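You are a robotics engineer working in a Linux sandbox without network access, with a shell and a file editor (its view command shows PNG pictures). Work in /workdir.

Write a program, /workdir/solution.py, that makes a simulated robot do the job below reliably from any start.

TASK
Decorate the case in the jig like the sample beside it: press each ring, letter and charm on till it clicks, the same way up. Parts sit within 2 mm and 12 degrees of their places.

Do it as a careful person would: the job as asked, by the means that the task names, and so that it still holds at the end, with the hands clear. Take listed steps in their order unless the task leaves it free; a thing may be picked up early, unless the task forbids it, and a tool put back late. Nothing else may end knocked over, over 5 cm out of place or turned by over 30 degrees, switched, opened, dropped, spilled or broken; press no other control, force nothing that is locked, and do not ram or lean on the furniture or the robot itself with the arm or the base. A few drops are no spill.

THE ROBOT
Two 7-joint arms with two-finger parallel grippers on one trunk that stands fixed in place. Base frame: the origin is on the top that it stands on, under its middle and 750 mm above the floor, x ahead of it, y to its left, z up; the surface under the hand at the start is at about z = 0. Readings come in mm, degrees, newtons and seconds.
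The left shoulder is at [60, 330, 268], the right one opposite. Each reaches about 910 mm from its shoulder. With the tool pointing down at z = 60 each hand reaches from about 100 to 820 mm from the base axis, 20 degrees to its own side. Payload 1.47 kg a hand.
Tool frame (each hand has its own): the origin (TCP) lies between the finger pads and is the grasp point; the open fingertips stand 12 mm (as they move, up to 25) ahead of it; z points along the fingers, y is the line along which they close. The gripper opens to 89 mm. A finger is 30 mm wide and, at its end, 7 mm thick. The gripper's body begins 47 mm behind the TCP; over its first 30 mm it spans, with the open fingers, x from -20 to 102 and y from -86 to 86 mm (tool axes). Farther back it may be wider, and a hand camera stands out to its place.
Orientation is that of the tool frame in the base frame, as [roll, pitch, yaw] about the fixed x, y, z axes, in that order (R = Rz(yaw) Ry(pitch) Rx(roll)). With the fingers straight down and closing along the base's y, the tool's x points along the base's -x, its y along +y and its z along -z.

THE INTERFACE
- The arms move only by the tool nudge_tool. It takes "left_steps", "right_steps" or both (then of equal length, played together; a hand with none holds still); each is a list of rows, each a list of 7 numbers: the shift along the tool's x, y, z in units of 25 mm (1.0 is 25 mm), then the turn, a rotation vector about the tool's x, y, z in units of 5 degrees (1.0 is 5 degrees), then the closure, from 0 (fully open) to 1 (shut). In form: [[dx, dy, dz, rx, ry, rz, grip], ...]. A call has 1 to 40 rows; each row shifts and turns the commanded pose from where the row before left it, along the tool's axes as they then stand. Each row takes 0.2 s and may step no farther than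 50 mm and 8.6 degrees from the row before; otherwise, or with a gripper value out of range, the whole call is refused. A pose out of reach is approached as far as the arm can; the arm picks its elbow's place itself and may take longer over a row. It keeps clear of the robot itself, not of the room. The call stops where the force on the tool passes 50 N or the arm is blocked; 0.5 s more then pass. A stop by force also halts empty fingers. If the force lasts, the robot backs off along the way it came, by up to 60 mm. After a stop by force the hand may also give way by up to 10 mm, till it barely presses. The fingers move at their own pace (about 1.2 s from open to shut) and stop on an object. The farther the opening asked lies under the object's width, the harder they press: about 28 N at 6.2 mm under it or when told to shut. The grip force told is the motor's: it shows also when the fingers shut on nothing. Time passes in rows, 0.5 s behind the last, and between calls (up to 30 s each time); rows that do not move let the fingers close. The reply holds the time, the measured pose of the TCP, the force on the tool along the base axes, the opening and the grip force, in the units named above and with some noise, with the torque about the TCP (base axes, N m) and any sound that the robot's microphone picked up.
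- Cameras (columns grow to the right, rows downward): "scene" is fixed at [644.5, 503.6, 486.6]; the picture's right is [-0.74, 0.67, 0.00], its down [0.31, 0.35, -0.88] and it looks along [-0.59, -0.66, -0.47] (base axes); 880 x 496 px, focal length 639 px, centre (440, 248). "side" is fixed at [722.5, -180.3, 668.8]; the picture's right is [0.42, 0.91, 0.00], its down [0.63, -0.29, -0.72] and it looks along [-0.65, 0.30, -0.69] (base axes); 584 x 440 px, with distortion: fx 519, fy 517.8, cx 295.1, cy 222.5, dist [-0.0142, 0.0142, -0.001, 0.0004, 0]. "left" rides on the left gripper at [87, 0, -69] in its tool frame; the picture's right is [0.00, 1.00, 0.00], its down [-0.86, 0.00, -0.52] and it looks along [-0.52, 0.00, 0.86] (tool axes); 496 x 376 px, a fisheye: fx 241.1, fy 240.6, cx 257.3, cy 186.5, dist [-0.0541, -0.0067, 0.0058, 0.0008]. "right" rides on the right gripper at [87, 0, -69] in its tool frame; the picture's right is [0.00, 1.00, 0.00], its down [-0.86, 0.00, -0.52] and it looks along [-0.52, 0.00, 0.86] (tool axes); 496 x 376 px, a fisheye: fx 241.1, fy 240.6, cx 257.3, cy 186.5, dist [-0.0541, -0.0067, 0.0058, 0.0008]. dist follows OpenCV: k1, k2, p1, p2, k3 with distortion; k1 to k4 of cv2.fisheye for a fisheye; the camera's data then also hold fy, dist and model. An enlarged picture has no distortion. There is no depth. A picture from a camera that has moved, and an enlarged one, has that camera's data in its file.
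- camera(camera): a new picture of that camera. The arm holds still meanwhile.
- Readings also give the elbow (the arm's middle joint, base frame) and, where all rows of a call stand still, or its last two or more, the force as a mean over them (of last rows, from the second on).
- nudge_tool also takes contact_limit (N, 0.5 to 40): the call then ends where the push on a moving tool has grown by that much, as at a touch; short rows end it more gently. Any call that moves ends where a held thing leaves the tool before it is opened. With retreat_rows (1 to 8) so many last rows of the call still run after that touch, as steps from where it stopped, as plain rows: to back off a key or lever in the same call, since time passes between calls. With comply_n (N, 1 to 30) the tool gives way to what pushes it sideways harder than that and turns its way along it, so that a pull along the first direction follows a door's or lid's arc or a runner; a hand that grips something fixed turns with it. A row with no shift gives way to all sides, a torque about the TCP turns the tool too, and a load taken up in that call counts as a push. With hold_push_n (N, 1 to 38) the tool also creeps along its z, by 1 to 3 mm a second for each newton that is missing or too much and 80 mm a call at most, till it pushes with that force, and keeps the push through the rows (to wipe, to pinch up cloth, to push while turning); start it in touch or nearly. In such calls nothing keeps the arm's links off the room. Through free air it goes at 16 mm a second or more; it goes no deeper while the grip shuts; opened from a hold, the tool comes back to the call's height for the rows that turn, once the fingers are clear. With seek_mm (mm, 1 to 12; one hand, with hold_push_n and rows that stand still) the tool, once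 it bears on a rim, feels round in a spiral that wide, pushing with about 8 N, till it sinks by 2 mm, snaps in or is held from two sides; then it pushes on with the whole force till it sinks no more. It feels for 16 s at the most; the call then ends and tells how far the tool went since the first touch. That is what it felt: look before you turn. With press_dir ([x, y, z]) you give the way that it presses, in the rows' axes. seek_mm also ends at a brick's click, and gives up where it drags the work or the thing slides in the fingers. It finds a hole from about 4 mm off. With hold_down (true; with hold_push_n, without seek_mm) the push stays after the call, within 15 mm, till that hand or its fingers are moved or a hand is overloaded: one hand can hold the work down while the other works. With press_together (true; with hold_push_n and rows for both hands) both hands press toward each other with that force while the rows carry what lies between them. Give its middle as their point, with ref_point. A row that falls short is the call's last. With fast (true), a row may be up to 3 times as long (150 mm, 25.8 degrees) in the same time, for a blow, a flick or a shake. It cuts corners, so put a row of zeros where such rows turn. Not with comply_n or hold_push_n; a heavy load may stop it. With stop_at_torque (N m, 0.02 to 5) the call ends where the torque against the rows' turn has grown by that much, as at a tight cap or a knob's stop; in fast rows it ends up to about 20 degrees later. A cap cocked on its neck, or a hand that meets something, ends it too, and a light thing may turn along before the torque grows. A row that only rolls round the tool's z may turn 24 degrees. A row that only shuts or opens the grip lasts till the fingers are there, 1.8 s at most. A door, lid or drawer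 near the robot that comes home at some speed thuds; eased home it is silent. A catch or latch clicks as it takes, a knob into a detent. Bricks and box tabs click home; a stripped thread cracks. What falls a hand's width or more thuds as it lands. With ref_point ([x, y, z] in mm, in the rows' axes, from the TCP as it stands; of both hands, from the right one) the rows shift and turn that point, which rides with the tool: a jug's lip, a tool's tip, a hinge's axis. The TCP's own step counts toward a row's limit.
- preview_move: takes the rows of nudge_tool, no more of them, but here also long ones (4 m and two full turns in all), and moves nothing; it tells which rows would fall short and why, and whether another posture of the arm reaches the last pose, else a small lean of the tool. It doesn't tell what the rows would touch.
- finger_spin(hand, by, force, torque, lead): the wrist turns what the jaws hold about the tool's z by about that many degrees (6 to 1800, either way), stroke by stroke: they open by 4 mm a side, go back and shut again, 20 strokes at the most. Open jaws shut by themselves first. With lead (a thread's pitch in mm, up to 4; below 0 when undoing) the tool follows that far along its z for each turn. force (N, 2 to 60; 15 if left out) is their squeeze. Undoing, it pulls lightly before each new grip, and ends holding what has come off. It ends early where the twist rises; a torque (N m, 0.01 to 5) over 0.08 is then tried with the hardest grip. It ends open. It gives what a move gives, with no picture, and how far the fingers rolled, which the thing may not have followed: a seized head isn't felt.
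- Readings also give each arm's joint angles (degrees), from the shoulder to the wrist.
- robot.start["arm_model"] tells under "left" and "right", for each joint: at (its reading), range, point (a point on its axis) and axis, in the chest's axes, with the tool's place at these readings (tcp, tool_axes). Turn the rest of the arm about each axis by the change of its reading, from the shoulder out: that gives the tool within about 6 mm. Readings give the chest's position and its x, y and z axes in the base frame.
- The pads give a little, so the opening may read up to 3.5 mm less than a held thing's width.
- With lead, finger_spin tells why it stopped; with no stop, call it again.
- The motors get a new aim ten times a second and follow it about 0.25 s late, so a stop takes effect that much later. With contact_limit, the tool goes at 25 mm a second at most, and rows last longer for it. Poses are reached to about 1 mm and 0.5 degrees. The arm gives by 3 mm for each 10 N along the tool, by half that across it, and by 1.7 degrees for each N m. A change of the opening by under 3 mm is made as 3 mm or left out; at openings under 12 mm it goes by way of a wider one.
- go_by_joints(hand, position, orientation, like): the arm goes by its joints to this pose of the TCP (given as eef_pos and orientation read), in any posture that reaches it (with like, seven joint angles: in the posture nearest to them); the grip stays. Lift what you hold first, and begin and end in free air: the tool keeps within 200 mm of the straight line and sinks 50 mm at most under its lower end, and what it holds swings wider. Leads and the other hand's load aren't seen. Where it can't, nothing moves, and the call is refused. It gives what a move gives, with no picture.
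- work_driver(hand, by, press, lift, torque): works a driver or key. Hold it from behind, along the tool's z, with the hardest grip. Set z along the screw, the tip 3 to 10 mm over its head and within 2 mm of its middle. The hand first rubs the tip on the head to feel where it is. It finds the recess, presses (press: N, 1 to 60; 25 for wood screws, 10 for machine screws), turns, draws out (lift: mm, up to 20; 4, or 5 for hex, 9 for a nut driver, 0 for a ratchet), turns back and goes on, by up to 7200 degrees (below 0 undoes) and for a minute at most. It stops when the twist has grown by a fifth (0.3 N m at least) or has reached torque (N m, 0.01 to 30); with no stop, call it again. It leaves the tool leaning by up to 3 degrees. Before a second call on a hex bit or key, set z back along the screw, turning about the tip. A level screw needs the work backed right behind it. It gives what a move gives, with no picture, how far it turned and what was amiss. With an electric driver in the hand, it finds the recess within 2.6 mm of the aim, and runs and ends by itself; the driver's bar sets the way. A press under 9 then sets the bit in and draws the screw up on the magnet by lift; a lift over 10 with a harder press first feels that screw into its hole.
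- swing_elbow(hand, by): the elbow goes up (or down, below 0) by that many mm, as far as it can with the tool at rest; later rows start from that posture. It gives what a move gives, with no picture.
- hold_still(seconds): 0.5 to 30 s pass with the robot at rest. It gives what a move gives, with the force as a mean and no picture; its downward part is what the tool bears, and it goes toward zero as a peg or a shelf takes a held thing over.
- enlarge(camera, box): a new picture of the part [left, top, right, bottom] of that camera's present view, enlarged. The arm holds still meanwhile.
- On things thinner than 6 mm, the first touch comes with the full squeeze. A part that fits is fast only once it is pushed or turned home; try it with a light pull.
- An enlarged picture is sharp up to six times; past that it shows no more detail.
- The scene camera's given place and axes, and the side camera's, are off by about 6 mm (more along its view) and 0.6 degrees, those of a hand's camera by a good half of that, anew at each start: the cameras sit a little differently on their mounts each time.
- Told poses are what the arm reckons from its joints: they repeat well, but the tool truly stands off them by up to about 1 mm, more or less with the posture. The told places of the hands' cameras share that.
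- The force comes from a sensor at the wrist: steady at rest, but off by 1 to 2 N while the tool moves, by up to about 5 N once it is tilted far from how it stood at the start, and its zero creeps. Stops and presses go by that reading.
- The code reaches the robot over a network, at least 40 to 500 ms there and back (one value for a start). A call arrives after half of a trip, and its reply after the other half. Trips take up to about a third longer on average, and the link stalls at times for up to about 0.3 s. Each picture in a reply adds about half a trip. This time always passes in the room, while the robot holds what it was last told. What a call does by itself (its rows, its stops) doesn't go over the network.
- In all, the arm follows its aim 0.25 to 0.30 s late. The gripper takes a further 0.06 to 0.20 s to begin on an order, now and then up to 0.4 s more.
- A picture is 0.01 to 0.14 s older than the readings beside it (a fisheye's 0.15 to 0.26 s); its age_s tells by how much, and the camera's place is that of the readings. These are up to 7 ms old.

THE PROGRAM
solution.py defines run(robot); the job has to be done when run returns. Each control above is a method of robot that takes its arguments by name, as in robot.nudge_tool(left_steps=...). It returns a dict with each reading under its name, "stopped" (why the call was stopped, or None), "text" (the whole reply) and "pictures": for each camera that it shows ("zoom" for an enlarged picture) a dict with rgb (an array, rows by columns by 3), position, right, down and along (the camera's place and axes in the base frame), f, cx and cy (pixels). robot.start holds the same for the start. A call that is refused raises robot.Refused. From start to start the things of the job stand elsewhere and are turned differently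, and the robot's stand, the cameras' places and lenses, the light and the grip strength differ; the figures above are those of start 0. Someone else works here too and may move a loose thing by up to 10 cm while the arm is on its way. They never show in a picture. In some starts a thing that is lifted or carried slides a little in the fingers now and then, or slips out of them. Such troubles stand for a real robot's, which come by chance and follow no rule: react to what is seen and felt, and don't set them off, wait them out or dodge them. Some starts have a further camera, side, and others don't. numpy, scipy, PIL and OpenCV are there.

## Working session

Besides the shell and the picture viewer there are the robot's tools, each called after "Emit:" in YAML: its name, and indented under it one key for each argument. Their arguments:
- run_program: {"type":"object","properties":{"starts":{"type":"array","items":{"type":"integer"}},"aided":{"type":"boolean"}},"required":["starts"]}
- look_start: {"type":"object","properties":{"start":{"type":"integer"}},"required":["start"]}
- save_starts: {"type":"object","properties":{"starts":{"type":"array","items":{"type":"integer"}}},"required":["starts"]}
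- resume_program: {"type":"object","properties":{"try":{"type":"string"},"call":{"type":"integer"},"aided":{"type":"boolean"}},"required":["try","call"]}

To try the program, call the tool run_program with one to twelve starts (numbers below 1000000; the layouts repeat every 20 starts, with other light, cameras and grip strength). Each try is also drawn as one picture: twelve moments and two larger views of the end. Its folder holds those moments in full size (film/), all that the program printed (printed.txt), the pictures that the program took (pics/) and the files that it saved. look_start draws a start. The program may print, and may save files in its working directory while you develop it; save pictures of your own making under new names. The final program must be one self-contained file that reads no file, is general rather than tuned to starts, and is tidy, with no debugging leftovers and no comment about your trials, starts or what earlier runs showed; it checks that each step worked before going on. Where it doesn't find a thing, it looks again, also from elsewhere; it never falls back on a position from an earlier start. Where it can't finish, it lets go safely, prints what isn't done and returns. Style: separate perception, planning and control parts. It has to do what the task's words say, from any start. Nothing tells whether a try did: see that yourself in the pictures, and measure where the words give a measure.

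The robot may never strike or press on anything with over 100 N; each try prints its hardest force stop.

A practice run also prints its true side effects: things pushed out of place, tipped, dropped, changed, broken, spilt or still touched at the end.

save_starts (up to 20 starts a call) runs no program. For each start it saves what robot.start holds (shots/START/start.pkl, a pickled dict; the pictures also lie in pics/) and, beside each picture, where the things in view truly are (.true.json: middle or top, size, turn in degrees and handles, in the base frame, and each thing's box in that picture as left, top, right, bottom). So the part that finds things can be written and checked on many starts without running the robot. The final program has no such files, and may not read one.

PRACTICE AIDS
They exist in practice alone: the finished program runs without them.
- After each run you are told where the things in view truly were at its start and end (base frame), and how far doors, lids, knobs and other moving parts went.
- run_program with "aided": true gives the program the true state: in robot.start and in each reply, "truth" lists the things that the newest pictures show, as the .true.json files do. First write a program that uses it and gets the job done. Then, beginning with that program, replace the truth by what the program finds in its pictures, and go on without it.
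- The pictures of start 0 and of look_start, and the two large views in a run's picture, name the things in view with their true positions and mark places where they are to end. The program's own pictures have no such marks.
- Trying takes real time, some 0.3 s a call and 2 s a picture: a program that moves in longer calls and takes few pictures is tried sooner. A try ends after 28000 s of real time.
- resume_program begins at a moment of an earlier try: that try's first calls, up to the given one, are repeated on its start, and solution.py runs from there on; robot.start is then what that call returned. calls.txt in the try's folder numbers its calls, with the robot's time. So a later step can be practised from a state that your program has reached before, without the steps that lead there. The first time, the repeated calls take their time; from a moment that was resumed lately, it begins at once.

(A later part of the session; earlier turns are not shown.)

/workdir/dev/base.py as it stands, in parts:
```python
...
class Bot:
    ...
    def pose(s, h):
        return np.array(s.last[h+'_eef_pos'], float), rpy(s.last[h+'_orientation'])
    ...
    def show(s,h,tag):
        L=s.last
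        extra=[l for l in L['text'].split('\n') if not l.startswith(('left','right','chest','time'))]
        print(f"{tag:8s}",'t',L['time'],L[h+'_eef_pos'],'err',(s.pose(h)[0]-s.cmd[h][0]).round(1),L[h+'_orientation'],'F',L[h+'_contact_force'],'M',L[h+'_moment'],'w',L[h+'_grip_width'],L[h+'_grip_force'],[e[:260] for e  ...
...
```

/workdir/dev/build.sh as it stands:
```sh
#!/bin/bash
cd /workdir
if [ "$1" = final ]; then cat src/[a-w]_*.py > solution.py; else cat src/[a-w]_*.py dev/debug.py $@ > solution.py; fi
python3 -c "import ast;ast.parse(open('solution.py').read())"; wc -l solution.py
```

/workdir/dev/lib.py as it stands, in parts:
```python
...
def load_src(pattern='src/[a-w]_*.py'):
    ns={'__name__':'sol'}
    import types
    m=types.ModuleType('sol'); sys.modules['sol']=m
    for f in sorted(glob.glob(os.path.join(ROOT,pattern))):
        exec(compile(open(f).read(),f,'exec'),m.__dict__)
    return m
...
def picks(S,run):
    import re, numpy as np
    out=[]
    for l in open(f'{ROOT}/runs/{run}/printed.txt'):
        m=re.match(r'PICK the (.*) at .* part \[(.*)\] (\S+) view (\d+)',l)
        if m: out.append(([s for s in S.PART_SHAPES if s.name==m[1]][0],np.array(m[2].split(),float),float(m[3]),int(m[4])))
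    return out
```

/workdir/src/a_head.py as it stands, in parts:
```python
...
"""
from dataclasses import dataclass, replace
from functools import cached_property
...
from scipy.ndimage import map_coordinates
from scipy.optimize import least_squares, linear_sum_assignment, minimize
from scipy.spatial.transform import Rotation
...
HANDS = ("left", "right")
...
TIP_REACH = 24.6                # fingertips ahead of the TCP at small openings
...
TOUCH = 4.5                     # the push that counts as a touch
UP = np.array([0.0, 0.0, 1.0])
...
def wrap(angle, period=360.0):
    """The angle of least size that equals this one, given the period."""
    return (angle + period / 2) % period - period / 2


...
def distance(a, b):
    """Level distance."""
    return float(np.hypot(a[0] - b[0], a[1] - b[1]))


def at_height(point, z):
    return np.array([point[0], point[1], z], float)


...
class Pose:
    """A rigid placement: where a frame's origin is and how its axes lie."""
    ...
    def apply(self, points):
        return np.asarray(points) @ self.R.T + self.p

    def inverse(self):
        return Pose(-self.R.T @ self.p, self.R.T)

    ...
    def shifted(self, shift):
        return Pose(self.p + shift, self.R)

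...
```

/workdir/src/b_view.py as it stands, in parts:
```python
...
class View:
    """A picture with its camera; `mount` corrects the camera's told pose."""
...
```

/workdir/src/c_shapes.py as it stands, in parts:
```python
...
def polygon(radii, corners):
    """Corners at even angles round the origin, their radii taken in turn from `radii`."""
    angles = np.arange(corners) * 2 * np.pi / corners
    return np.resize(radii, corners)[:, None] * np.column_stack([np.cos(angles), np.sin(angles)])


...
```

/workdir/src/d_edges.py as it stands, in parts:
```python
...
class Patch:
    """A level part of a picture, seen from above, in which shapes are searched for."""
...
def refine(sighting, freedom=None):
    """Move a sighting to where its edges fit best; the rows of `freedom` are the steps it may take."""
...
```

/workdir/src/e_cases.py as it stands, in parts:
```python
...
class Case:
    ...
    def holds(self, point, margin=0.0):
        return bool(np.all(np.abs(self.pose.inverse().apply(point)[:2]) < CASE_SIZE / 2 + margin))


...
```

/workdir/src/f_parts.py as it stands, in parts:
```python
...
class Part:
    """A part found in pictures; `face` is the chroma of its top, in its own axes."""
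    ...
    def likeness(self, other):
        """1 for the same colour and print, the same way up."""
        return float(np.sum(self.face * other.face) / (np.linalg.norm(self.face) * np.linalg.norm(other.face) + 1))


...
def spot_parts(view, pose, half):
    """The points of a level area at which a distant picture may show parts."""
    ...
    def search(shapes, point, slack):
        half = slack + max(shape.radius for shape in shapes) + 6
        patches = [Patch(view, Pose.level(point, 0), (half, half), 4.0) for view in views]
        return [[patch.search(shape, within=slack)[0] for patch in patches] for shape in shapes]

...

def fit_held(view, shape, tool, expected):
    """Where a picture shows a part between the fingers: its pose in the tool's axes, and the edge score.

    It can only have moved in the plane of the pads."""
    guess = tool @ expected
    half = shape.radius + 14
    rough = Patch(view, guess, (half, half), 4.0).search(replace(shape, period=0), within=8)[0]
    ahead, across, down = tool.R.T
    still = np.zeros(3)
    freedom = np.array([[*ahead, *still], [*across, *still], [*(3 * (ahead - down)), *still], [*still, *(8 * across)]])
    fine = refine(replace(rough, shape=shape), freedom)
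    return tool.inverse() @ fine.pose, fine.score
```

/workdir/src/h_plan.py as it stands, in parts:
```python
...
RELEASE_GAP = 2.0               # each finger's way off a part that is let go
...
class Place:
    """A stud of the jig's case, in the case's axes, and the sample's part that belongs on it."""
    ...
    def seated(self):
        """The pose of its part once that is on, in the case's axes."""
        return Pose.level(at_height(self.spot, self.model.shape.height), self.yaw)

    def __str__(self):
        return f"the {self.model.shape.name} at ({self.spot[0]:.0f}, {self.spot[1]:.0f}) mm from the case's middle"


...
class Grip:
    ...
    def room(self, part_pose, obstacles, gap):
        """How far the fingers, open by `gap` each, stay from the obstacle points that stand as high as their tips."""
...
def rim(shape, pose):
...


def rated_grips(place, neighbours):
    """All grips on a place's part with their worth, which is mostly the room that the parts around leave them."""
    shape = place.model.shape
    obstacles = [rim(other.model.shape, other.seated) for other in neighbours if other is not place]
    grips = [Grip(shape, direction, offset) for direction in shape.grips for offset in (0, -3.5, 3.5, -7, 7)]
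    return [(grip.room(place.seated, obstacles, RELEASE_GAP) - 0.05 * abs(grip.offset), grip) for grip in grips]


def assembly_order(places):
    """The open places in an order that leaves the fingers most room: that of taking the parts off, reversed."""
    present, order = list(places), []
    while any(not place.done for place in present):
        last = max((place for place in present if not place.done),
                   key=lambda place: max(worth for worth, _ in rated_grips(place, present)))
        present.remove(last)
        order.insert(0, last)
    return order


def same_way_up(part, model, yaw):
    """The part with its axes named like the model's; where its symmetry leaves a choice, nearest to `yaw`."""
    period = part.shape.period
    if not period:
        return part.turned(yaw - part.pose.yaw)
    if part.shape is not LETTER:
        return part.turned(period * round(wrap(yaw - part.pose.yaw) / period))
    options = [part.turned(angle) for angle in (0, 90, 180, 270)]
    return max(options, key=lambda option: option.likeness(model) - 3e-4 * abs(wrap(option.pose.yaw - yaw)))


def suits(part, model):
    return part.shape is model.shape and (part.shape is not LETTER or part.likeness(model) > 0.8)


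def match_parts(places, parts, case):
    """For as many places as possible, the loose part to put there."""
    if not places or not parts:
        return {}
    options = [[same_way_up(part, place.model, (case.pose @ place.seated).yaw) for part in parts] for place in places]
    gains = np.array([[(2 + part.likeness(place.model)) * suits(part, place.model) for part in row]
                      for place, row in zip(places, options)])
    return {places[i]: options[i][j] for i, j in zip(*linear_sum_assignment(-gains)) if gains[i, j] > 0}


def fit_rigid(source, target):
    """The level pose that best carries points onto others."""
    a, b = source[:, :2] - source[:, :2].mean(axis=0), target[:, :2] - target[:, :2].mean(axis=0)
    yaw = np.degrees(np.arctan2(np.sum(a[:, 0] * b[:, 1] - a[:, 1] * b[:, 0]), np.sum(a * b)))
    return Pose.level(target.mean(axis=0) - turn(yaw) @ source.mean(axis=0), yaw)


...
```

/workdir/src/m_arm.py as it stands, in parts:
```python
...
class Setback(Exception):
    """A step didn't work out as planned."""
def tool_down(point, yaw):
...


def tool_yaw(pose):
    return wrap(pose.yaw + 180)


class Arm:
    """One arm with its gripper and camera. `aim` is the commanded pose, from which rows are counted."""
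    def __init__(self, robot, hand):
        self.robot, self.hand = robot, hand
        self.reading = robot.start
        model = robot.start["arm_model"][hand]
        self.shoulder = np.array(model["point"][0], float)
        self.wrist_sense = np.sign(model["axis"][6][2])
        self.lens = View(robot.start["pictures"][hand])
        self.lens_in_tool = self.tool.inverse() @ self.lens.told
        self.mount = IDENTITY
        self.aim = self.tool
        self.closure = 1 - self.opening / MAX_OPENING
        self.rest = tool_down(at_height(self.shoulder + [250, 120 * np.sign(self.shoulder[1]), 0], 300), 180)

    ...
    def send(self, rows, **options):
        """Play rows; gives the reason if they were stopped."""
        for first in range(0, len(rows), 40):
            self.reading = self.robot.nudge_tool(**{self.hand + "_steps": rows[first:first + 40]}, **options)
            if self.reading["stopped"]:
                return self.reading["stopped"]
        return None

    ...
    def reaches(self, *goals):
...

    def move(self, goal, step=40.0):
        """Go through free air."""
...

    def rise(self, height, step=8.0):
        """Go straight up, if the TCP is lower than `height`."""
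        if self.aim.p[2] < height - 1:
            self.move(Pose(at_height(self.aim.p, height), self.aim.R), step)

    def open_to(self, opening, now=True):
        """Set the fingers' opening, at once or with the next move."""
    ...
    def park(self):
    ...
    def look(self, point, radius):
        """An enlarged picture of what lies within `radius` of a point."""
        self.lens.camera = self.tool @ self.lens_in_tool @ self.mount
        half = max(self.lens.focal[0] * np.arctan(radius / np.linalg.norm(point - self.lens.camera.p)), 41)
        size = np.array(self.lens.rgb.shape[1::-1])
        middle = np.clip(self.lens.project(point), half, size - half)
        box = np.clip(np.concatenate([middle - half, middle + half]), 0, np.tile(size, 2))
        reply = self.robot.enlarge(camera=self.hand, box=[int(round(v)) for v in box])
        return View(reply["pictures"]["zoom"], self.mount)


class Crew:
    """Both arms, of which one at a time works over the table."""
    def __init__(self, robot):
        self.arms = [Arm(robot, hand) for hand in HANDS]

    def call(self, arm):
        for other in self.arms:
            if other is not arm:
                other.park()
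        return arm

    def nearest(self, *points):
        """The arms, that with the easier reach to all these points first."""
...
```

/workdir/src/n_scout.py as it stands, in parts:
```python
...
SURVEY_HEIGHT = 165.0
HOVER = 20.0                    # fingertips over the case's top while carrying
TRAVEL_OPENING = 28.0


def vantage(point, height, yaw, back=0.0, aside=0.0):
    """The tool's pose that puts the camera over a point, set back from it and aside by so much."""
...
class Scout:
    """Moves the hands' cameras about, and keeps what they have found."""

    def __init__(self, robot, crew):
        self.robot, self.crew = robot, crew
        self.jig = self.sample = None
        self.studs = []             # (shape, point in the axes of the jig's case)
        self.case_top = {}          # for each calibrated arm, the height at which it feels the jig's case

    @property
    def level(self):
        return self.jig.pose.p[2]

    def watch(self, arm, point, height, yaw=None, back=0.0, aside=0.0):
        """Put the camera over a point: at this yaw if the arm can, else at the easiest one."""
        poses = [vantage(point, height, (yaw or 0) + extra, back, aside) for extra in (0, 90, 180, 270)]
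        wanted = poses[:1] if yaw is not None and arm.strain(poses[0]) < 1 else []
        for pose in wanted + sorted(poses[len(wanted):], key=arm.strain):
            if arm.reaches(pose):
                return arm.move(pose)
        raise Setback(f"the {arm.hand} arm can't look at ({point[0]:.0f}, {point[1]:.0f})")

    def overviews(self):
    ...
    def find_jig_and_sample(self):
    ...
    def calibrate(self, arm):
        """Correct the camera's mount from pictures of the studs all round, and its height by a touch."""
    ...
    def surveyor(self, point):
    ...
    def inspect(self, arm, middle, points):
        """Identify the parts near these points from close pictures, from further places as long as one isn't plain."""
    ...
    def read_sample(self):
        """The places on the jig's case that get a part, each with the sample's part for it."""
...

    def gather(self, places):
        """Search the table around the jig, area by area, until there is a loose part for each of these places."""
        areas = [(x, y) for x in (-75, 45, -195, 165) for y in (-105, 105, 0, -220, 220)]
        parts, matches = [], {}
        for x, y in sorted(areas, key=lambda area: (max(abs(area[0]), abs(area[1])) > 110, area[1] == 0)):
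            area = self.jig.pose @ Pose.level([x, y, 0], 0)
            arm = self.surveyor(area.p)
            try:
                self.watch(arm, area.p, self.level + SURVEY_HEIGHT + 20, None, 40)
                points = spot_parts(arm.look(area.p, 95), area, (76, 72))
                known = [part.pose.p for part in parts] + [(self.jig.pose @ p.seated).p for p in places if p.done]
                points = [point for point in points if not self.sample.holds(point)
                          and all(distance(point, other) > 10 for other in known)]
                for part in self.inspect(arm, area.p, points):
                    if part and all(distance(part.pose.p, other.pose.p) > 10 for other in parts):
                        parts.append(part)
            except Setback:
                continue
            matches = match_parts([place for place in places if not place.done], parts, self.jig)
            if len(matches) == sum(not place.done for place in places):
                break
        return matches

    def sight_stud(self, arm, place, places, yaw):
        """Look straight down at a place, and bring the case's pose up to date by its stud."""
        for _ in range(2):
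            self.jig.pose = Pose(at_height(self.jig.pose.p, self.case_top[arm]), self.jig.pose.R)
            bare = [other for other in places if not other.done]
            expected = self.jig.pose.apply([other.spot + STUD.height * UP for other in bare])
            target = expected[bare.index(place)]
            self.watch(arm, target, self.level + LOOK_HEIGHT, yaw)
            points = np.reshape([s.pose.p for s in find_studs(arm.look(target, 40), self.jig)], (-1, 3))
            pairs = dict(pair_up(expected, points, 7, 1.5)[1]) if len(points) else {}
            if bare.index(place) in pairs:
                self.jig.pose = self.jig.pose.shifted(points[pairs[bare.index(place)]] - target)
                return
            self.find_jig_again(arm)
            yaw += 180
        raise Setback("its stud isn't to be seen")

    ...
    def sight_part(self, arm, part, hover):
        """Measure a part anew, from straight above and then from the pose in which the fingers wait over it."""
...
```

View /tmp/t8.png

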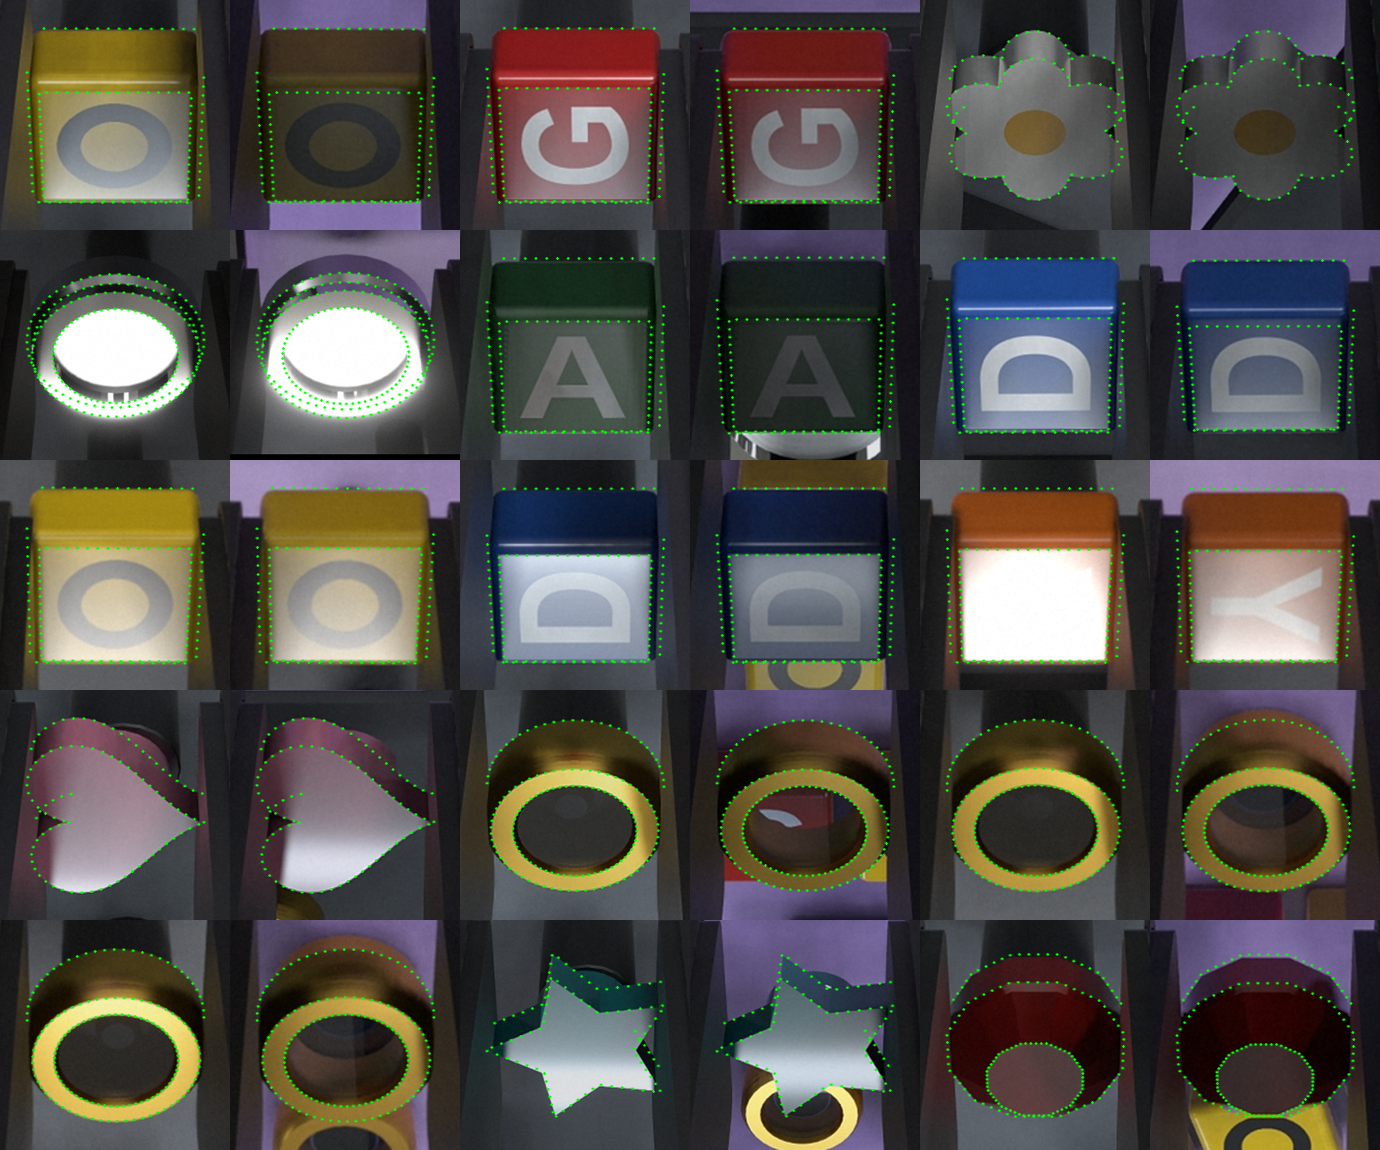

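```bash
cd /workdir && python3 - <<'EOF'
import re
def sub(path, old, new, count=1):
    s=open(path).read()
    assert old in s, (path, old)
    open(path,'w').write(s.replace(old,new,count))

# perception: held part
s=open('src/f_parts.py').read()
i=s.index('def fit_held')
s=s[:i]+'''def fit_held(view, shape, tool, held):
    """How far a picture shows a held part from `held`, its pose in the tool's axes, if it has kept its depth."""
    guess = tool @ held
    half = shape.radius + 14
    rough = Patch(view, guess, (half, half), 4.0).search(replace(shape, period=0), within=9)[0]
    fine = refine(replace(rough, shape=shape), np.pad(tool.R.T[:2], ((0, 0), (0, 3))))
    return (tool.inverse() @ fine.pose).p - held.p
'''
open('src/f_parts.py','w').write(s)

sub('src/h_plan.py','''    return max(options, key=lambda option: option.likeness(model) - 3e-4 * abs(wrap(option.pose.yaw - yaw)))
''','''    best = max(option.likeness(model) for option in options)
    return min((option for option in options if option.likeness(model) > best - 0.06),
               key=lambda option: abs(wrap(option.pose.yaw - yaw)))
''')
sub('src/h_plan.py','''def rated_grips(place, neighbours):
    """All grips on a place's part with their worth, which is mostly the room that the parts around leave them."""
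    shape = place.model.shape
    obstacles = [rim(other.model.shape, other.seated) for other in neighbours if other is not place]
''','''def rated_grips(place, places, filled):
    """All grips on a place's part with their worth, which is mostly the room that the places around leave them."""
    shape = place.model.shape
    obstacles = [rim(other.model.shape, other.seated) if other in filled else rim(other.stud, other.tip)
                 for other in places if other is not place]
''')
sub('src/h_plan.py','rated_grips(place, present)))','rated_grips(place, places, present)))')
sub('src/h_plan.py','''    def __str__(self):''','''    @property
    def tip(self):
        """The pose of its stud's top, in the case's axes."""
        return Pose.level(at_height(self.spot, self.stud.height), 0)

    def __str__(self):''')

sub('src/m_arm.py','''        self.aim = self.tool
        self.closure''','''        self.aim = self.tool
        self.clicked = False
        self.closure''')
sub('src/m_arm.py','''    @property
    def heard_click(self):
        return any("snap" in line or "click" in line for line in self.reading["text"].splitlines() if "heard" in line)
''','''    @property
    def holding(self):
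        return self.closure == 1 and self.opening > 3
''')
sub('src/m_arm.py','''        """Play rows; gives the reason if they were stopped."""''','''        """Play rows, listening for a click; gives the reason if they were stopped."""''')
sub('src/m_arm.py','''            if self.reading["stopped"]:
''','''            self.clicked |= bool(re.search(r"heard.*(snap|click)", self.reading["text"]))
            if self.reading["stopped"]:
''')
sub('src/a_head.py','from dataclasses','import re\nfrom dataclasses')
sub('src/m_arm.py','''    def rise(self''','''    def align(self, point):
        """Trim the aim until the TCP stands straight over a point."""
        for _ in range(3):
            miss = at_height(point - self.tool.p, 0)
            if np.linalg.norm(miss) < 0.25 or self.feel(self.aim.shifted(miss), TOUCH):
                return

    def rise(self''')
sub('src/m_arm.py','''        reply = self.robot.enlarge(camera=self.hand, box=[int(round(v)) for v in box])
        return View(reply["pictures"]["zoom"], self.mount)''','''        self.reading = self.robot.enlarge(camera=self.hand, box=[int(round(v)) for v in box])
        return View(self.reading["pictures"]["zoom"], self.mount)''')
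EOF
cat > src/p_job.py <<'EOF'


# ---------------------------------------------------------------- control: fitting the parts

PRESS_FORCES = (16, 24, 32, 40)
MOUTH_DROP = 0.7                # a part whose hole has found the stud rests at least this much lower
ASIDE = 2.7                     # this far off the stud's middle, a part is sure to rest on the stud's top
SEARCH = np.pad(np.vstack([[0, 0], polygon(1.4, 6), polygon([2.8, 2.4], 12)]), ((0, 0), (0, 1)))
MAX_ATTEMPTS = 4


@dataclass
class Hold:
    """A part between the fingers."""
    arm: Arm
    grip: Grip
    pose: Pose                  # in the tool's axes
    origin: Pose                # where it was taken from
    seen_off: np.ndarray        # how far from `pose` the camera showed it when it was taken

    def tool(self, target):
        """The tool's pose that puts the part at `target`."""
        return target @ self.pose.inverse()


class Job:
    """Takes the parts to their places, one by one."""

    def __init__(self, robot):
        self.crew = Crew(robot)
        self.scout = Scout(robot, self.crew)
        self.places = []
        self.hold = None

    def prepare(self):
        for arm in self.crew.arms:
            arm.open_to(TRAVEL_OPENING, now=False)
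        self.scout.find_jig_and_sample()
        for arm in self.crew.nearest(self.scout.jig.pose.p):
            try:
                self.scout.calibrate(arm)
            except Setback as trouble:
                print("Working without an arm:", trouble)
        if not self.scout.case_top:
            raise Setback("neither arm could measure the jig")
        self.places = self.scout.read_sample()

    def decorate(self):
        lost_at = None
        while waiting := [place for place in assembly_order(self.places) if place.attempts < MAX_ATTEMPTS]:
            place = waiting[0]
            place.attempts += 1
            try:
                part = self.scout.part_for(place, self.places, lost_at)
                self.transfer(place, part)
            except Setback as trouble:
                print(f"Setback with {place}: {trouble}")
                lost_at = self.recover()

    def recover(self):
        """Empty the hands and take them clear of the table; gives the point over which the trouble came."""
        arm = self.crew.busy
        point = arm.tool.p
        arm.aim = tool_down(point, tool_yaw(arm.tool))
        if self.hold and arm.holding:
            arm.rise(self.over(arm.aim).p[2])
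            goal = self.hold.tool(self.hold.origin)
            arm.move(self.over(goal), 25)
            arm.feel(goal.shifted(-5 * UP), TOUCH)
            arm.open_to(arm.opening + 2 * RELEASE_GAP)
            point = goal.p
        self.hold = None
        arm.rise(self.over(arm.aim).p[2])
        arm.open_to(TRAVEL_OPENING, now=False)
        return point

    def choose(self, place, part):
        """The arm, grip and camera side that leave most room and strain least, among those in reach."""
        seat = self.scout.jig.pose @ place.seated
        options = []
        for worth, grip in rated_grips(place, self.places, [other for other in self.places if other.done]):
            for arm, side in product(self.scout.case_top, (90, -90)):
                strain = max(arm.strain(grip.tool(pose, side)) for pose in (part.pose, seat))
                options.append((min(worth, 2.5) + 0.3 * worth - strain ** 2 - 3 * (strain > 1), arm, grip, side))
        tried = []
        for _, arm, grip, side in sorted(options, key=lambda option: -option[0]):
            if (arm, grip.direction, side) not in tried:
                tried.append((arm, grip.direction, side))
                pick, put = grip.tool(part.pose, side), grip.tool(seat, side)
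                if self.crew.call(arm).reaches(self.over(pick), pick, self.over(pick), self.over(put), put):
                    return arm, grip, side
        raise Setback("no arm reaches both it and its place")

    def over(self, pose):
        return Pose(at_height(pose.p, self.scout.level + TIP_REACH + HOVER), pose.R)

    def transfer(self, place, part):
        arm, grip, side = self.choose(place, part)
        yaw = tool_yaw(grip.tool(self.scout.jig.pose @ place.seated, side))
        covers_stud = distance(part.pose.p, self.scout.jig.pose.apply(place.spot)) < part.shape.radius + 8
        if not covers_stud:
            self.scout.sight_stud(arm, place, self.places, yaw)
        self.pick(arm, place, part, grip, side)
        if covers_stud:
            self.scout.sight_stud(arm, place, self.places, yaw)
        self.find_mouth(place)
        self.press_home(place)

    def pick(self, arm, place, part, grip, side):
        arm.open_to(grip.width + 9, now=False)
        seen = self.scout.sight_part(arm, part, self.over(grip.tool(part.pose, side)))
        if seen is None:
            raise Setback("the part is no longer where it was")
        part = same_way_up(seen, place.model, part.pose.yaw)
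        grasp = grip.tool(part.pose, side)
        if arm.feel(grasp.shifted(9 * UP), TOUCH) or arm.feel(grasp, TOUCH):
            raise Setback("the fingers met something")
        held = grasp.inverse() @ part.pose
        held = held.shifted(((arm.tool.inverse() @ part.pose).p - held.p) * [1, 0, 1])
        arm.open_to(0)
        if abs(arm.opening - grip.width) > 2:
            arm.open_to(grip.width + 9)
            raise Setback("the fingers missed the part")
        self.hold = Hold(arm, grip, held, part.pose, self.scout.sight_held(arm, part.shape, held))
        arm.rise(self.over(grasp).p[2])

    def touch_down(self, goal):
        """Lower the held part over the tool's pose `goal`; gives how far above that it comes to rest."""
        arm = self.hold.arm
        if arm.feel(Pose(at_height(goal.p, arm.aim.p[2]), goal.R), TOUCH):
            return np.inf
        arm.align(goal.p)
        touched = arm.feel(Pose(at_height(arm.aim.p, goal.p[2] - 2), goal.R), TOUCH, 1.5)
        if not arm.holding:
            raise Setback("the part slipped out of the fingers")
        return arm.tool.p[2] - goal.p[2] if touched else -np.inf

    def find_mouth(self, place):
        """Carry the held part to its place, and feel about until it sinks onto the stud."""
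        hold, arm = self.hold, self.hold.arm
        seat = self.scout.jig.pose @ place.seated
        goal = hold.tool(seat)
        arm.move(self.over(goal), 25)
        if not arm.holding:
            raise Setback("the part slipped out of the fingers")
        slide = (self.scout.sight_held(arm, hold.grip.shape, hold.pose) - hold.seen_off)[0]
        slide *= abs(slide) > 1.2
        filled = [other for other in self.places if other.done]
        aside = self.scout.jig.pose.R @ roomy_side(place, self.places, filled, hold.grip, ASIDE)
        first = goal.shifted(aside - slide / 2 * goal.R[:, 0])
        if arm.feel(first.shifted((place.stud.height + 4 + abs(slide)) * UP), TOUCH):
            raise Setback("the part met something over its place")
        arm.clicked = False
        top = self.touch_down(first)
        if not -2.0 < top - place.stud.height < 2.5 + abs(slide):
            raise Setback("the part didn't come to rest on the stud")
        if slide:
            sunk = top - place.stud.height
            hold.pose = hold.pose.shifted([slide - sunk, 0, sunk])
        lifted = goal.p[2] + top + 2.0
        for offset in SEARCH:
            arm.feel(Pose(at_height(arm.aim.p, lifted), goal.R), TOUCH)
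            rest = self.touch_down(Pose(at_height(hold.tool(seat).p + offset, goal.p[2]), goal.R))
            if arm.clicked or MOUTH_DROP < top - rest < place.stud.height + 0.5:
                return
            if MOUTH_DROP < rest - top < place.stud.height - 0.8:
                arm.feel(Pose(at_height(arm.aim.p, lifted + rest - top), goal.R), TOUCH)
                if self.touch_down(first) < rest - MOUTH_DROP:
                    return
        raise Setback("the part's hole didn't find the stud")

    def press(self, arm, forces):
        """Press straight down, harder and harder, until it clicks or the tool has sunk too far."""
        floor = arm.tool.p[2] - 2.5
        for force in forces:
            if arm.clicked or arm.tool.p[2] < floor:
                break
            arm.feel(arm.aim.shifted(-25 * UP), force, 1.5)

    def press_home(self, place):
        """Press the part on while it is held and, if that isn't enough, with the shut fingertips."""
        arm = self.hold.arm
        self.press(arm, PRESS_FORCES)
        self.hold = None
        place.done = arm.clicked
        arm.open_to(arm.opening + 2 * RELEASE_GAP)
        arm.rise(self.over(arm.aim).p[2])
        if not arm.clicked:
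            seat = self.scout.jig.pose @ place.seated
            tips = tool_down(seat.p + TIP_REACH * UP, tool_yaw(arm.aim))
            arm.open_to(0)
            if not arm.feel(tips.shifted(7 * UP), TOUCH) and arm.feel(tips.shifted(-2 * UP), TOUCH, 1.5):
                self.press(arm, PRESS_FORCES[1:])
            place.done = arm.clicked
            arm.rise(self.over(arm.aim).p[2])
            arm.open_to(TRAVEL_OPENING, now=False)
        if not place.done:
            raise Setback("the part didn't click")


def run(robot):
    job = Job(robot)
    job.prepare()
    job.decorate()
    for arm in job.crew.arms:
        arm.park()
EOF
python3 - <<'EOF'
def sub(path, old, new, count=1):
    s=open(path).read()
    assert old in s, (path, old)
    open(path,'w').write(s.replace(old,new,count))
sub('/workdir/src/h_plan.py','''def rated_grips(place, places, filled):
    """All grips on a place's part with their worth, which is mostly the room that the places around leave them."""
    shape = place.model.shape
    obstacles = [rim(other.model.shape, other.seated) if other in filled else rim(other.stud, other.tip)
                 for other in places if other is not place]
''','''def neighbourhood(place, places, filled):
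    """The rims of the parts and bare studs around a place."""
    return [rim(other.model.shape, other.seated) if other in filled else rim(other.stud, other.tip)
            for other in places if other is not place]


def roomy_side(place, places, filled, grip, length):
    """A shift of this length along the fingers' closing, to the side where they have more room."""
    obstacles = neighbourhood(place, places, filled)
    shift = (place.seated @ grip.frame).R[:, 0] * length
    return max((shift, -shift), key=lambda shift: grip.room(place.seated.shifted(shift), obstacles, 0))


def rated_grips(place, places, filled):
    """All grips on a place's part with their worth, which is mostly the room that the places around leave them."""
    shape, obstacles = place.model.shape, neighbourhood(place, places, filled)
''')
sub('/workdir/src/m_arm.py','''        self.arms = [Arm(robot, hand) for hand in HANDS]
''','''        self.arms = [Arm(robot, hand) for hand in HANDS]
        self.busy = self.arms[0]
''')
sub('/workdir/src/m_arm.py','''                other.park()
        return arm''','''                other.park()
        self.busy = arm
        return arm''')
s=open('/workdir/src/n_scout.py').read()
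i=s.index('    def gather'); j=s.index('    def sight_stud')
s=s[:i]+'''    def search_area(self, area, places):
        """Add the loose parts that lie in one area to those known."""
        arm = self.surveyor(area.p)
        self.watch(arm, area.p, self.level + SURVEY_HEIGHT + 20, None, 40)
        view = arm.look(area.p, 95)
        taken = [(self.jig.pose @ place.seated).p for place in places if place.done]
        spotted = [point for point in spot_parts(view, area, (76, 72)) if not self.sample.holds(point)
                   and all(distance(point, other) > 10 for other in taken + [part.pose.p for part in self.loose])]
        for part in self.inspect(arm, area.p, spotted):
            if part and all(distance(part.pose.p, other) > 10 for other in taken + [part.pose.p for part in self.loose]):
                self.loose.append(part)

    def part_for(self, place, places, near=None):
        """Hand out a loose part for a place; while one is lacking, search the table around the jig or `near`."""
        areas = [self.jig.pose @ Pose.level([x, y, 0], 0) for x in (-75, 45, -195, 165) for y in (-105, 105, 0, -220, 220)]
        if near is None:
            areas.sort(key=lambda area: wrap(distance(area.p, self.jig.pose.p) - 100, 1e4) ** 2)
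        else:
            areas.append(Pose(at_height(near, self.level), self.jig.pose.R))
            areas.sort(key=lambda area: distance(area.p, near))
        waiting = [other for other in places if not other.done]
        for area in areas:
            if len(match_parts(waiting, self.loose, self.jig)) == len(waiting):
                break
            try:
                self.search_area(area, places)
            except Setback:
                continue
        part = match_parts([place], self.loose, self.jig).get(place)
        if part is None:
            raise Setback("no loose part for it was found")
        self.loose = [other for other in self.loose if distance(other.pose.p, part.pose.p) > 1]
        return part

'''+s[j:]
s=s.replace('''        self.case_top = {} ''','''        self.loose = []             # the parts that lie ready
        self.case_top = {} ''')
s+='''
    def sight_held(self, arm, shape, held):
        view = arm.look(arm.tool.apply(held.p), 24)
        return fit_held(view, shape, arm.tool, held)
'''
open('/workdir/src/n_scout.py','w').write(s)
EOF
cat > dev/debug.py <<'EOF'


# ---- dev only
import pickle, time as _time
np.set_printoptions(precision=2, suppress=True, linewidth=200)
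_views=[]; _log=open('log.txt','w')
def _p(*a): print(*a,file=_log,flush=True)
def _both(*a): print(*a); _p(*a)
def _rv(R): return Rotation.from_matrix(R).as_rotvec(degrees=True)
def _st(arm):
    r=arm.reading; h=arm.hand
    return f"t{r['time']:.0f} F {r[h+'_contact_force']} w {arm.opening} {'CLICK' if arm.clicked else ''}"
def _truth(arm,point,within=25):
    t=arm.reading.get('truth') or []
    if isinstance(t,dict): t=t.get('things',[])
    return [(x['name'],x['centre'],x.get('yaw'),x.get('tilt')) for x in t if 'centre' in x and distance(x['centre'],point)<within and 'case' not in x['name']]
_look=Arm.look
def look(self,point,radius):
    v=_look(self,point,radius)
    _views.append(dict(hand=self.hand,point=np.array(point),t=self.reading['time'],truth=self.reading.get('truth'),tool=(self.tool.p,self.tool.R),mount=(self.mount.p,self.mount.R),pic=dict(rgb=cv2.imencode('.png',v.rgb)[1],position=v.told.p,right=v.told.R[:,0],down=v.told.R[:,1],along=v.told.R[:,2],f=v.focal[0],cx=v.centre[0]+.5,cy=v.centre[1]+.5)))
    v.index=len(_views)-1
    return v
Arm.look=look
def _wrap(owner,name,show):
    f=owner[name] if isinstance(owner,dict) else getattr(owner,name)
    def g(*a,**k):
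        r=f(*a,**k); show(r,*a,**k); return r
    if isinstance(owner,dict): owner[name]=g
    else: setattr(owner,name,g)
def _send(r,arm,rows,**o):
    heard=[l for l in arm.reading['text'].splitlines() if 'heard' in l and 'snap' not in l]
    if heard or (r and 'contact_limit' not in o) or (r and 'left' in r and 'tool' in r and 'push' not in r): _both('   !',arm.hand,_st(arm),arm.tool.p,r,heard)
_wrap(Arm,'send',_send)
_wrap(globals(),'adjust_mount',lambda r,views,case: _p('mount',len(views),r and (r[0].p,_rv(r[0].R),len(r[1]),r[1][0][1][2].round(1),round(r[2],2))))
_wrap(Scout,'calibrate',lambda r,s,arm: _p('calibrated',arm.hand,round(s.case_top[arm],2),'t',arm.reading['time']))
_wrap(Scout,'read_sample',lambda r,s: _p('sample',s.sample.pose.p,round(s.sample.pose.yaw,1),'jig',s.jig.pose.p,round(s.jig.pose.yaw,1),''.join(f"\n   {p.model.shape.name:12}{p.spot[:2]} {wrap(p.yaw,p.model.shape.period or 1e-9):.1f} {s.sample.pose.inverse().apply(p.model.pose.p)-p.spot} {np.linalg.norm(p.model.face,axis=2).mean():.0f}" for p in r)))
_wrap(Scout,'inspect',lambda r,s,arm,m,pts: _p('inspect',arm.hand,m.round(),'t',arm.reading['time'],'view',len(_views),[f"{p.shape.name}{p.pose.p.round(1)}" if p else f"None{q.round()}" for p,q in zip(r,pts)] if len(pts)!=len(s.studs) else sum(p is None for p in r)))
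_wrap(Scout,'part_for',lambda r,s,place,places,near=None: _p(f"== {place} likeness {r.likeness(place.model):.2f} t {s.crew.busy.reading['time']:.0f}"))
_wrap(Scout,'sight_stud',lambda r,s,arm,place,*a: _p('    stud',s.jig.pose.apply(place.spot),'view',len(_views)-1))
_wrap(Scout,'sight_part',lambda r,s,arm,part,h: _p('    part',part.pose.p,r and (r.pose.p-part.pose.p,round(r.pose.yaw,1)),_truth(arm,part.pose.p)))
_wrap(Scout,'sight_held',lambda r,s,arm,shape,held: _p('    held',held.p,'seen off',r[:2],'at',arm.tool.apply(held.p),_truth(arm,arm.tool.apply(held.p),12),'view',len(_views)-1))
_wrap(Job,'pick',lambda r,j,arm,place,part,grip,side: _p(f"PICK {place} {arm.hand} yaw {tool_yaw(arm.aim):.0f} dir {grip.direction} off {grip.offset} part {j.hold.origin.p} {j.hold.origin.yaw:.1f} view {len(_views)-1}",_st(arm)))
_wrap(Job,'touch_down',lambda r,j,goal: _p(f'    touch {r:.2f} err',(j.hold.arm.tool.p-goal.p)[:2],_st(j.hold.arm)))
_feel=Arm.feel
def feel(self,goal,limit,step=3.0):
    p0=self.tool.p; r=_feel(self,goal,limit,step)
    if limit>TOUCH: _p('    press',limit,self.tool.p-p0,_st(self))
    return r
Arm.feel=feel
_align=Arm.align
def align(self,point):
    e=(self.tool.p-point)[:2]; t=self.reading['time']; _align(self,point)
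    _p('      align',e,'->',(self.tool.p-point)[:2],f"{self.reading['time']-t:.1f}s")
Arm.align=align
_wrap(Job,'recover',lambda r,j: _p('RECOVER',r,_st(j.crew.busy),'view',len(_views)))
_run=run
def run(robot):
    t=_time.process_time()
    try: _run(robot)
    finally:
        pickle.dump(_views,open('views.pkl','wb')); print('cpu',round(_time.process_time()-t),'views',len(_views)); _log.close()
EOF
sed -i "s#runs/{run}/printed.txt#runs/{run}/log.txt#" dev/lib.py; cp runs/013_start0/printed.txt runs/013_start0/log.txt
dev/build.sh; python3 - <<'EOF'
import sys; sys.path.insert(0,'/workdir/dev')
from lib import *
import numpy as np
S=load_src()
sh={s.name:s for s in S.PART_SHAPES}
L=[('flower',-64,-27),('ring holder',-64,0),('heart',-64,27),('letter',-33,-18),('letter',-33,0),('letter',-33,18),('letter',-4,-27),('letter',-4,-9),('letter',-4,9),('letter',-4,27),('gem',30,-18),('star',62,-18),('lens ring',22,22),('lens ring',43,22),('lens ring',64,22)]
places=[S.Place(S.BOSS if n=='lens ring' else S.STUD,np.array([x,y,0.]),S.Part(sh[n],S.IDENTITY,None),0) for n,x,y in L]
import time; t=time.time()
while (o:=S.assembly_order(places)):
    p=o[0]; filled=[q for q in places if q.done]
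    g=sorted(S.rated_grips(p,places,filled),key=lambda g:-g[0])
    print(p,[(round(w,1),x.direction,x.offset) for w,x in g[:4]],S.roomy_side(p,places,filled,g[0][1],2.7).round(1)); p.done=True
print(time.time()-t)
EOF
```

```text
1304 solution.py
the letter at (-33, 0) mm from the case's middle [(4.0, 0, 0), (3.8, 0, -3.5), (3.8, 0, 3.5), (3.6, 0, -7)] [2.7 0.  0. ]
the ring holder at (-64, 0) mm from the case's middle [(np.float64(2.4), 90, 0), (np.float64(2.2), 90, -3.5), (np.float64(2.2), 90, 3.5), (np.float64(2.1), 90, -7)] [0.  2.7 0. ]
the flower at (-64, -27) mm from the case's middle [(np.float64(1.6), 150, 7), (np.float64(1.6), 30, -7), (np.float64(-1.8), 30, -3.5), (np.float64(-1.8), 150, 3.5)] [ 2.3 -1.3 -0. ]
the letter at (-4, 27) mm from the case's middle [(4.0, 0, 0), (3.8, 0, -3.5), (3.8, 0, 3.5), (3.6, 0, -7)] [2.7 0.  0. ]
the letter at (-4, 9) mm from the case's middle [(np.float64(2.2), 0, -7), (np.float64(0.0), 0, 0), (np.float64(-0.2), 0, -3.5), (np.float64(-0.2), 0, 3.5)] [2.7 0.  0. ]
the letter at (-4, -9) mm from the case's middle [(np.float64(2.2), 0, -7), (np.float64(0.0), 0, 0), (np.float64(-0.2), 0, -3.5), (np.float64(-0.2), 0, 3.5)] [2.7 0.  0. ]
the letter at (-4, -27) mm from the case's middle [(np.float64(2.2), 0, -7), (np.float64(0.0), 0, 0), (np.float64(-0.2), 0, -3.5), (np.float64(-0.2), 0, 3.5)] [2.7 0.  0. ]
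the letter at (-33, 18) mm from the case's middle [(np.float64(2.2), 0, 7), (np.float64(0.0), 0, 0), (np.float64(-0.2), 0, -3.5), (np.float64(-0.2), 0, 3.5)] [2.7 0.  0. ]
the letter at (-33, -18) mm from the case's middle [(np.float64(2.2), 0, -7), (np.float64(0.0), 0, 0), (np.float64(-0.2), 0, -3.5), (np.float64(-0.2), 0, 3.5)] [2.7 0.  0. ]
the heart at (-64, 27) mm from the case's middle [(np.float64(3.8), 0, 3.5), (3.6, 0, 7), (np.float64(1.0), 0, 0), (np.float64(-1.0), 0, -3.5)] [2.7 0.  0. ]
the lens ring at (22, 22) mm from the case's middle [(3.8, 90, -3.5), (3.6, 90, -7), (np.float64(3.5), 90, 0), (np.float64(-0.2), 90, 3.5)] [-0.  -2.7 -0. ]
the lens ring at (43, 22) mm from the case's middle [(3.8, 90, -3.5), (3.6, 90, -7), (np.float64(1.8), 90, 0), (np.float64(0.2), 90, 3.5)] [-0.  -2.7 -0. ]
the lens ring at (64, 22) mm from the case's middle [(3.8, 90, -3.5), (3.6, 90, -7), (np.float64(1.8), 90, 0), (np.float64(0.2), 90, 3.5)] [-0.  -2.7 -0. ]
the star at (62, -18) mm from the case's middle [(4.0, 0, 0), (4.0, 72, 0), (4.0, 144, 0), (3.8, 0, -3.5)] [2.7 0.  0. ]
the gem at (30, -18) mm from the case's middle [(4.0, 75, 0), (4.0, 105, 0), (3.8, 75, 3.5), (3.8, 105, 3.5)] [0.7 2.6 0. ]
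2.6415398120880127
```

```bash
cd /workdir && python3 - <<'EOF'
def sub(path, old, new, count=1):
    s=open(path).read()
    assert old in s, (path, old)
    open(path,'w').write(s.replace(old,new,count))
s=open('src/n_scout.py').read()
i=s.index('    def search_area'); j=s.index('    def sight_stud')
s=s[:i]+'''    def plan_search(self, near=None):
        """List the areas of the table to search: from `near` outward, or else those beside the jig first."""
        areas = [self.jig.pose @ Pose.level([x, y, 0], 0) for x, y in SEARCH_AREAS]
        if near is not None:
            areas.append(Pose(at_height(near, self.level), self.jig.pose.R))
            areas.sort(key=lambda area: distance(area.p, near))
        self.unsearched = areas

    def search_on(self, places):
        """Add the loose parts that lie in the next area to those known."""
        def is_new(point):
            known = [part.pose for part in self.loose] + [self.jig.pose @ p.seated for p in places if p.done]
            return not self.sample.holds(point) and all(distance(point, pose.p) > 9 for pose in known)

        area = self.unsearched.pop(0)
        arm = self.surveyor(area.p)
        with suppress(Setback):
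            self.watch(arm, area.p, self.level + SURVEY_HEIGHT + 20, None, 40)
            spotted = spot_parts(arm.look(area.p, 95), area, (76, 72))
            for part in self.inspect(arm, area.p, list(filter(is_new, spotted))):
                if part and is_new(part.pose.p):
                    self.loose.append(part)

    def part_for(self, place, places):
        """Hand out the nearest loose part that suits a place; search on while there is none."""
        seat = self.jig.pose @ place.seated
        while True:
            options = {part: same_way_up(part, place.model, seat.yaw) for part in self.loose}
            fitting = [part for part in self.loose if suits(options[part], place.model)]
            if fitting:
                part = min(fitting, key=lambda part: distance(part.pose.p, seat.p))
                self.loose.remove(part)
                return options[part]
            if not self.unsearched:
                self.loose = []
                raise Setback("no loose part for it was found")
            self.search_on(places)

'''+s[j:]
s=s.replace('''        self.case_top = {} ''','''        self.unsearched = []        # the areas in which more of them may lie
        self.case_top = {} ''')
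s=s.replace('''TRAVEL_OPENING = 28.0
''','''TRAVEL_OPENING = 28.0
SEARCH_AREAS = [*product((-75, 45), (-105, 105, 0, -220, 220)), *product((-195, 165), (-105, 105, 0, -220, 220))]
SEARCH_AREAS.sort(key=lambda area: (max(map(abs, area)) > 110, area[1] == 0))
''')
open('src/n_scout.py','w').write(s)
s=open('src/h_plan.py').read()
i=s.index('def match_parts'); j=s.index('def fit_rigid')
s=s[:i]+s[j:]
s=s.replace('part.likeness(model) > 0.8','part.likeness(model) > 0.87')
open('src/h_plan.py','w').write(s)
sub('src/a_head.py','from dataclasses','from contextlib import suppress\nfrom dataclasses')
sub('src/a_head.py','least_squares, linear_sum_assignment, minimize','least_squares, minimize')
sub('src/p_job.py','''        lost_at = None
''','''        self.scout.plan_search()
''')
sub('src/p_job.py','''                part = self.scout.part_for(place, self.places, lost_at)
                self.transfer(place, part)
''','''                self.transfer(place, self.scout.part_for(place, self.places))
''')
sub('src/p_job.py','''                lost_at = self.recover()
''','''                self.scout.plan_search(self.recover())
                self.scout.search_on(self.places)
''')
sub('dev/debug.py','lambda r,s,place,places,near=None:','lambda r,s,place,places:')
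EOF
dev/build.sh
```

```text
1302 solution.py
```

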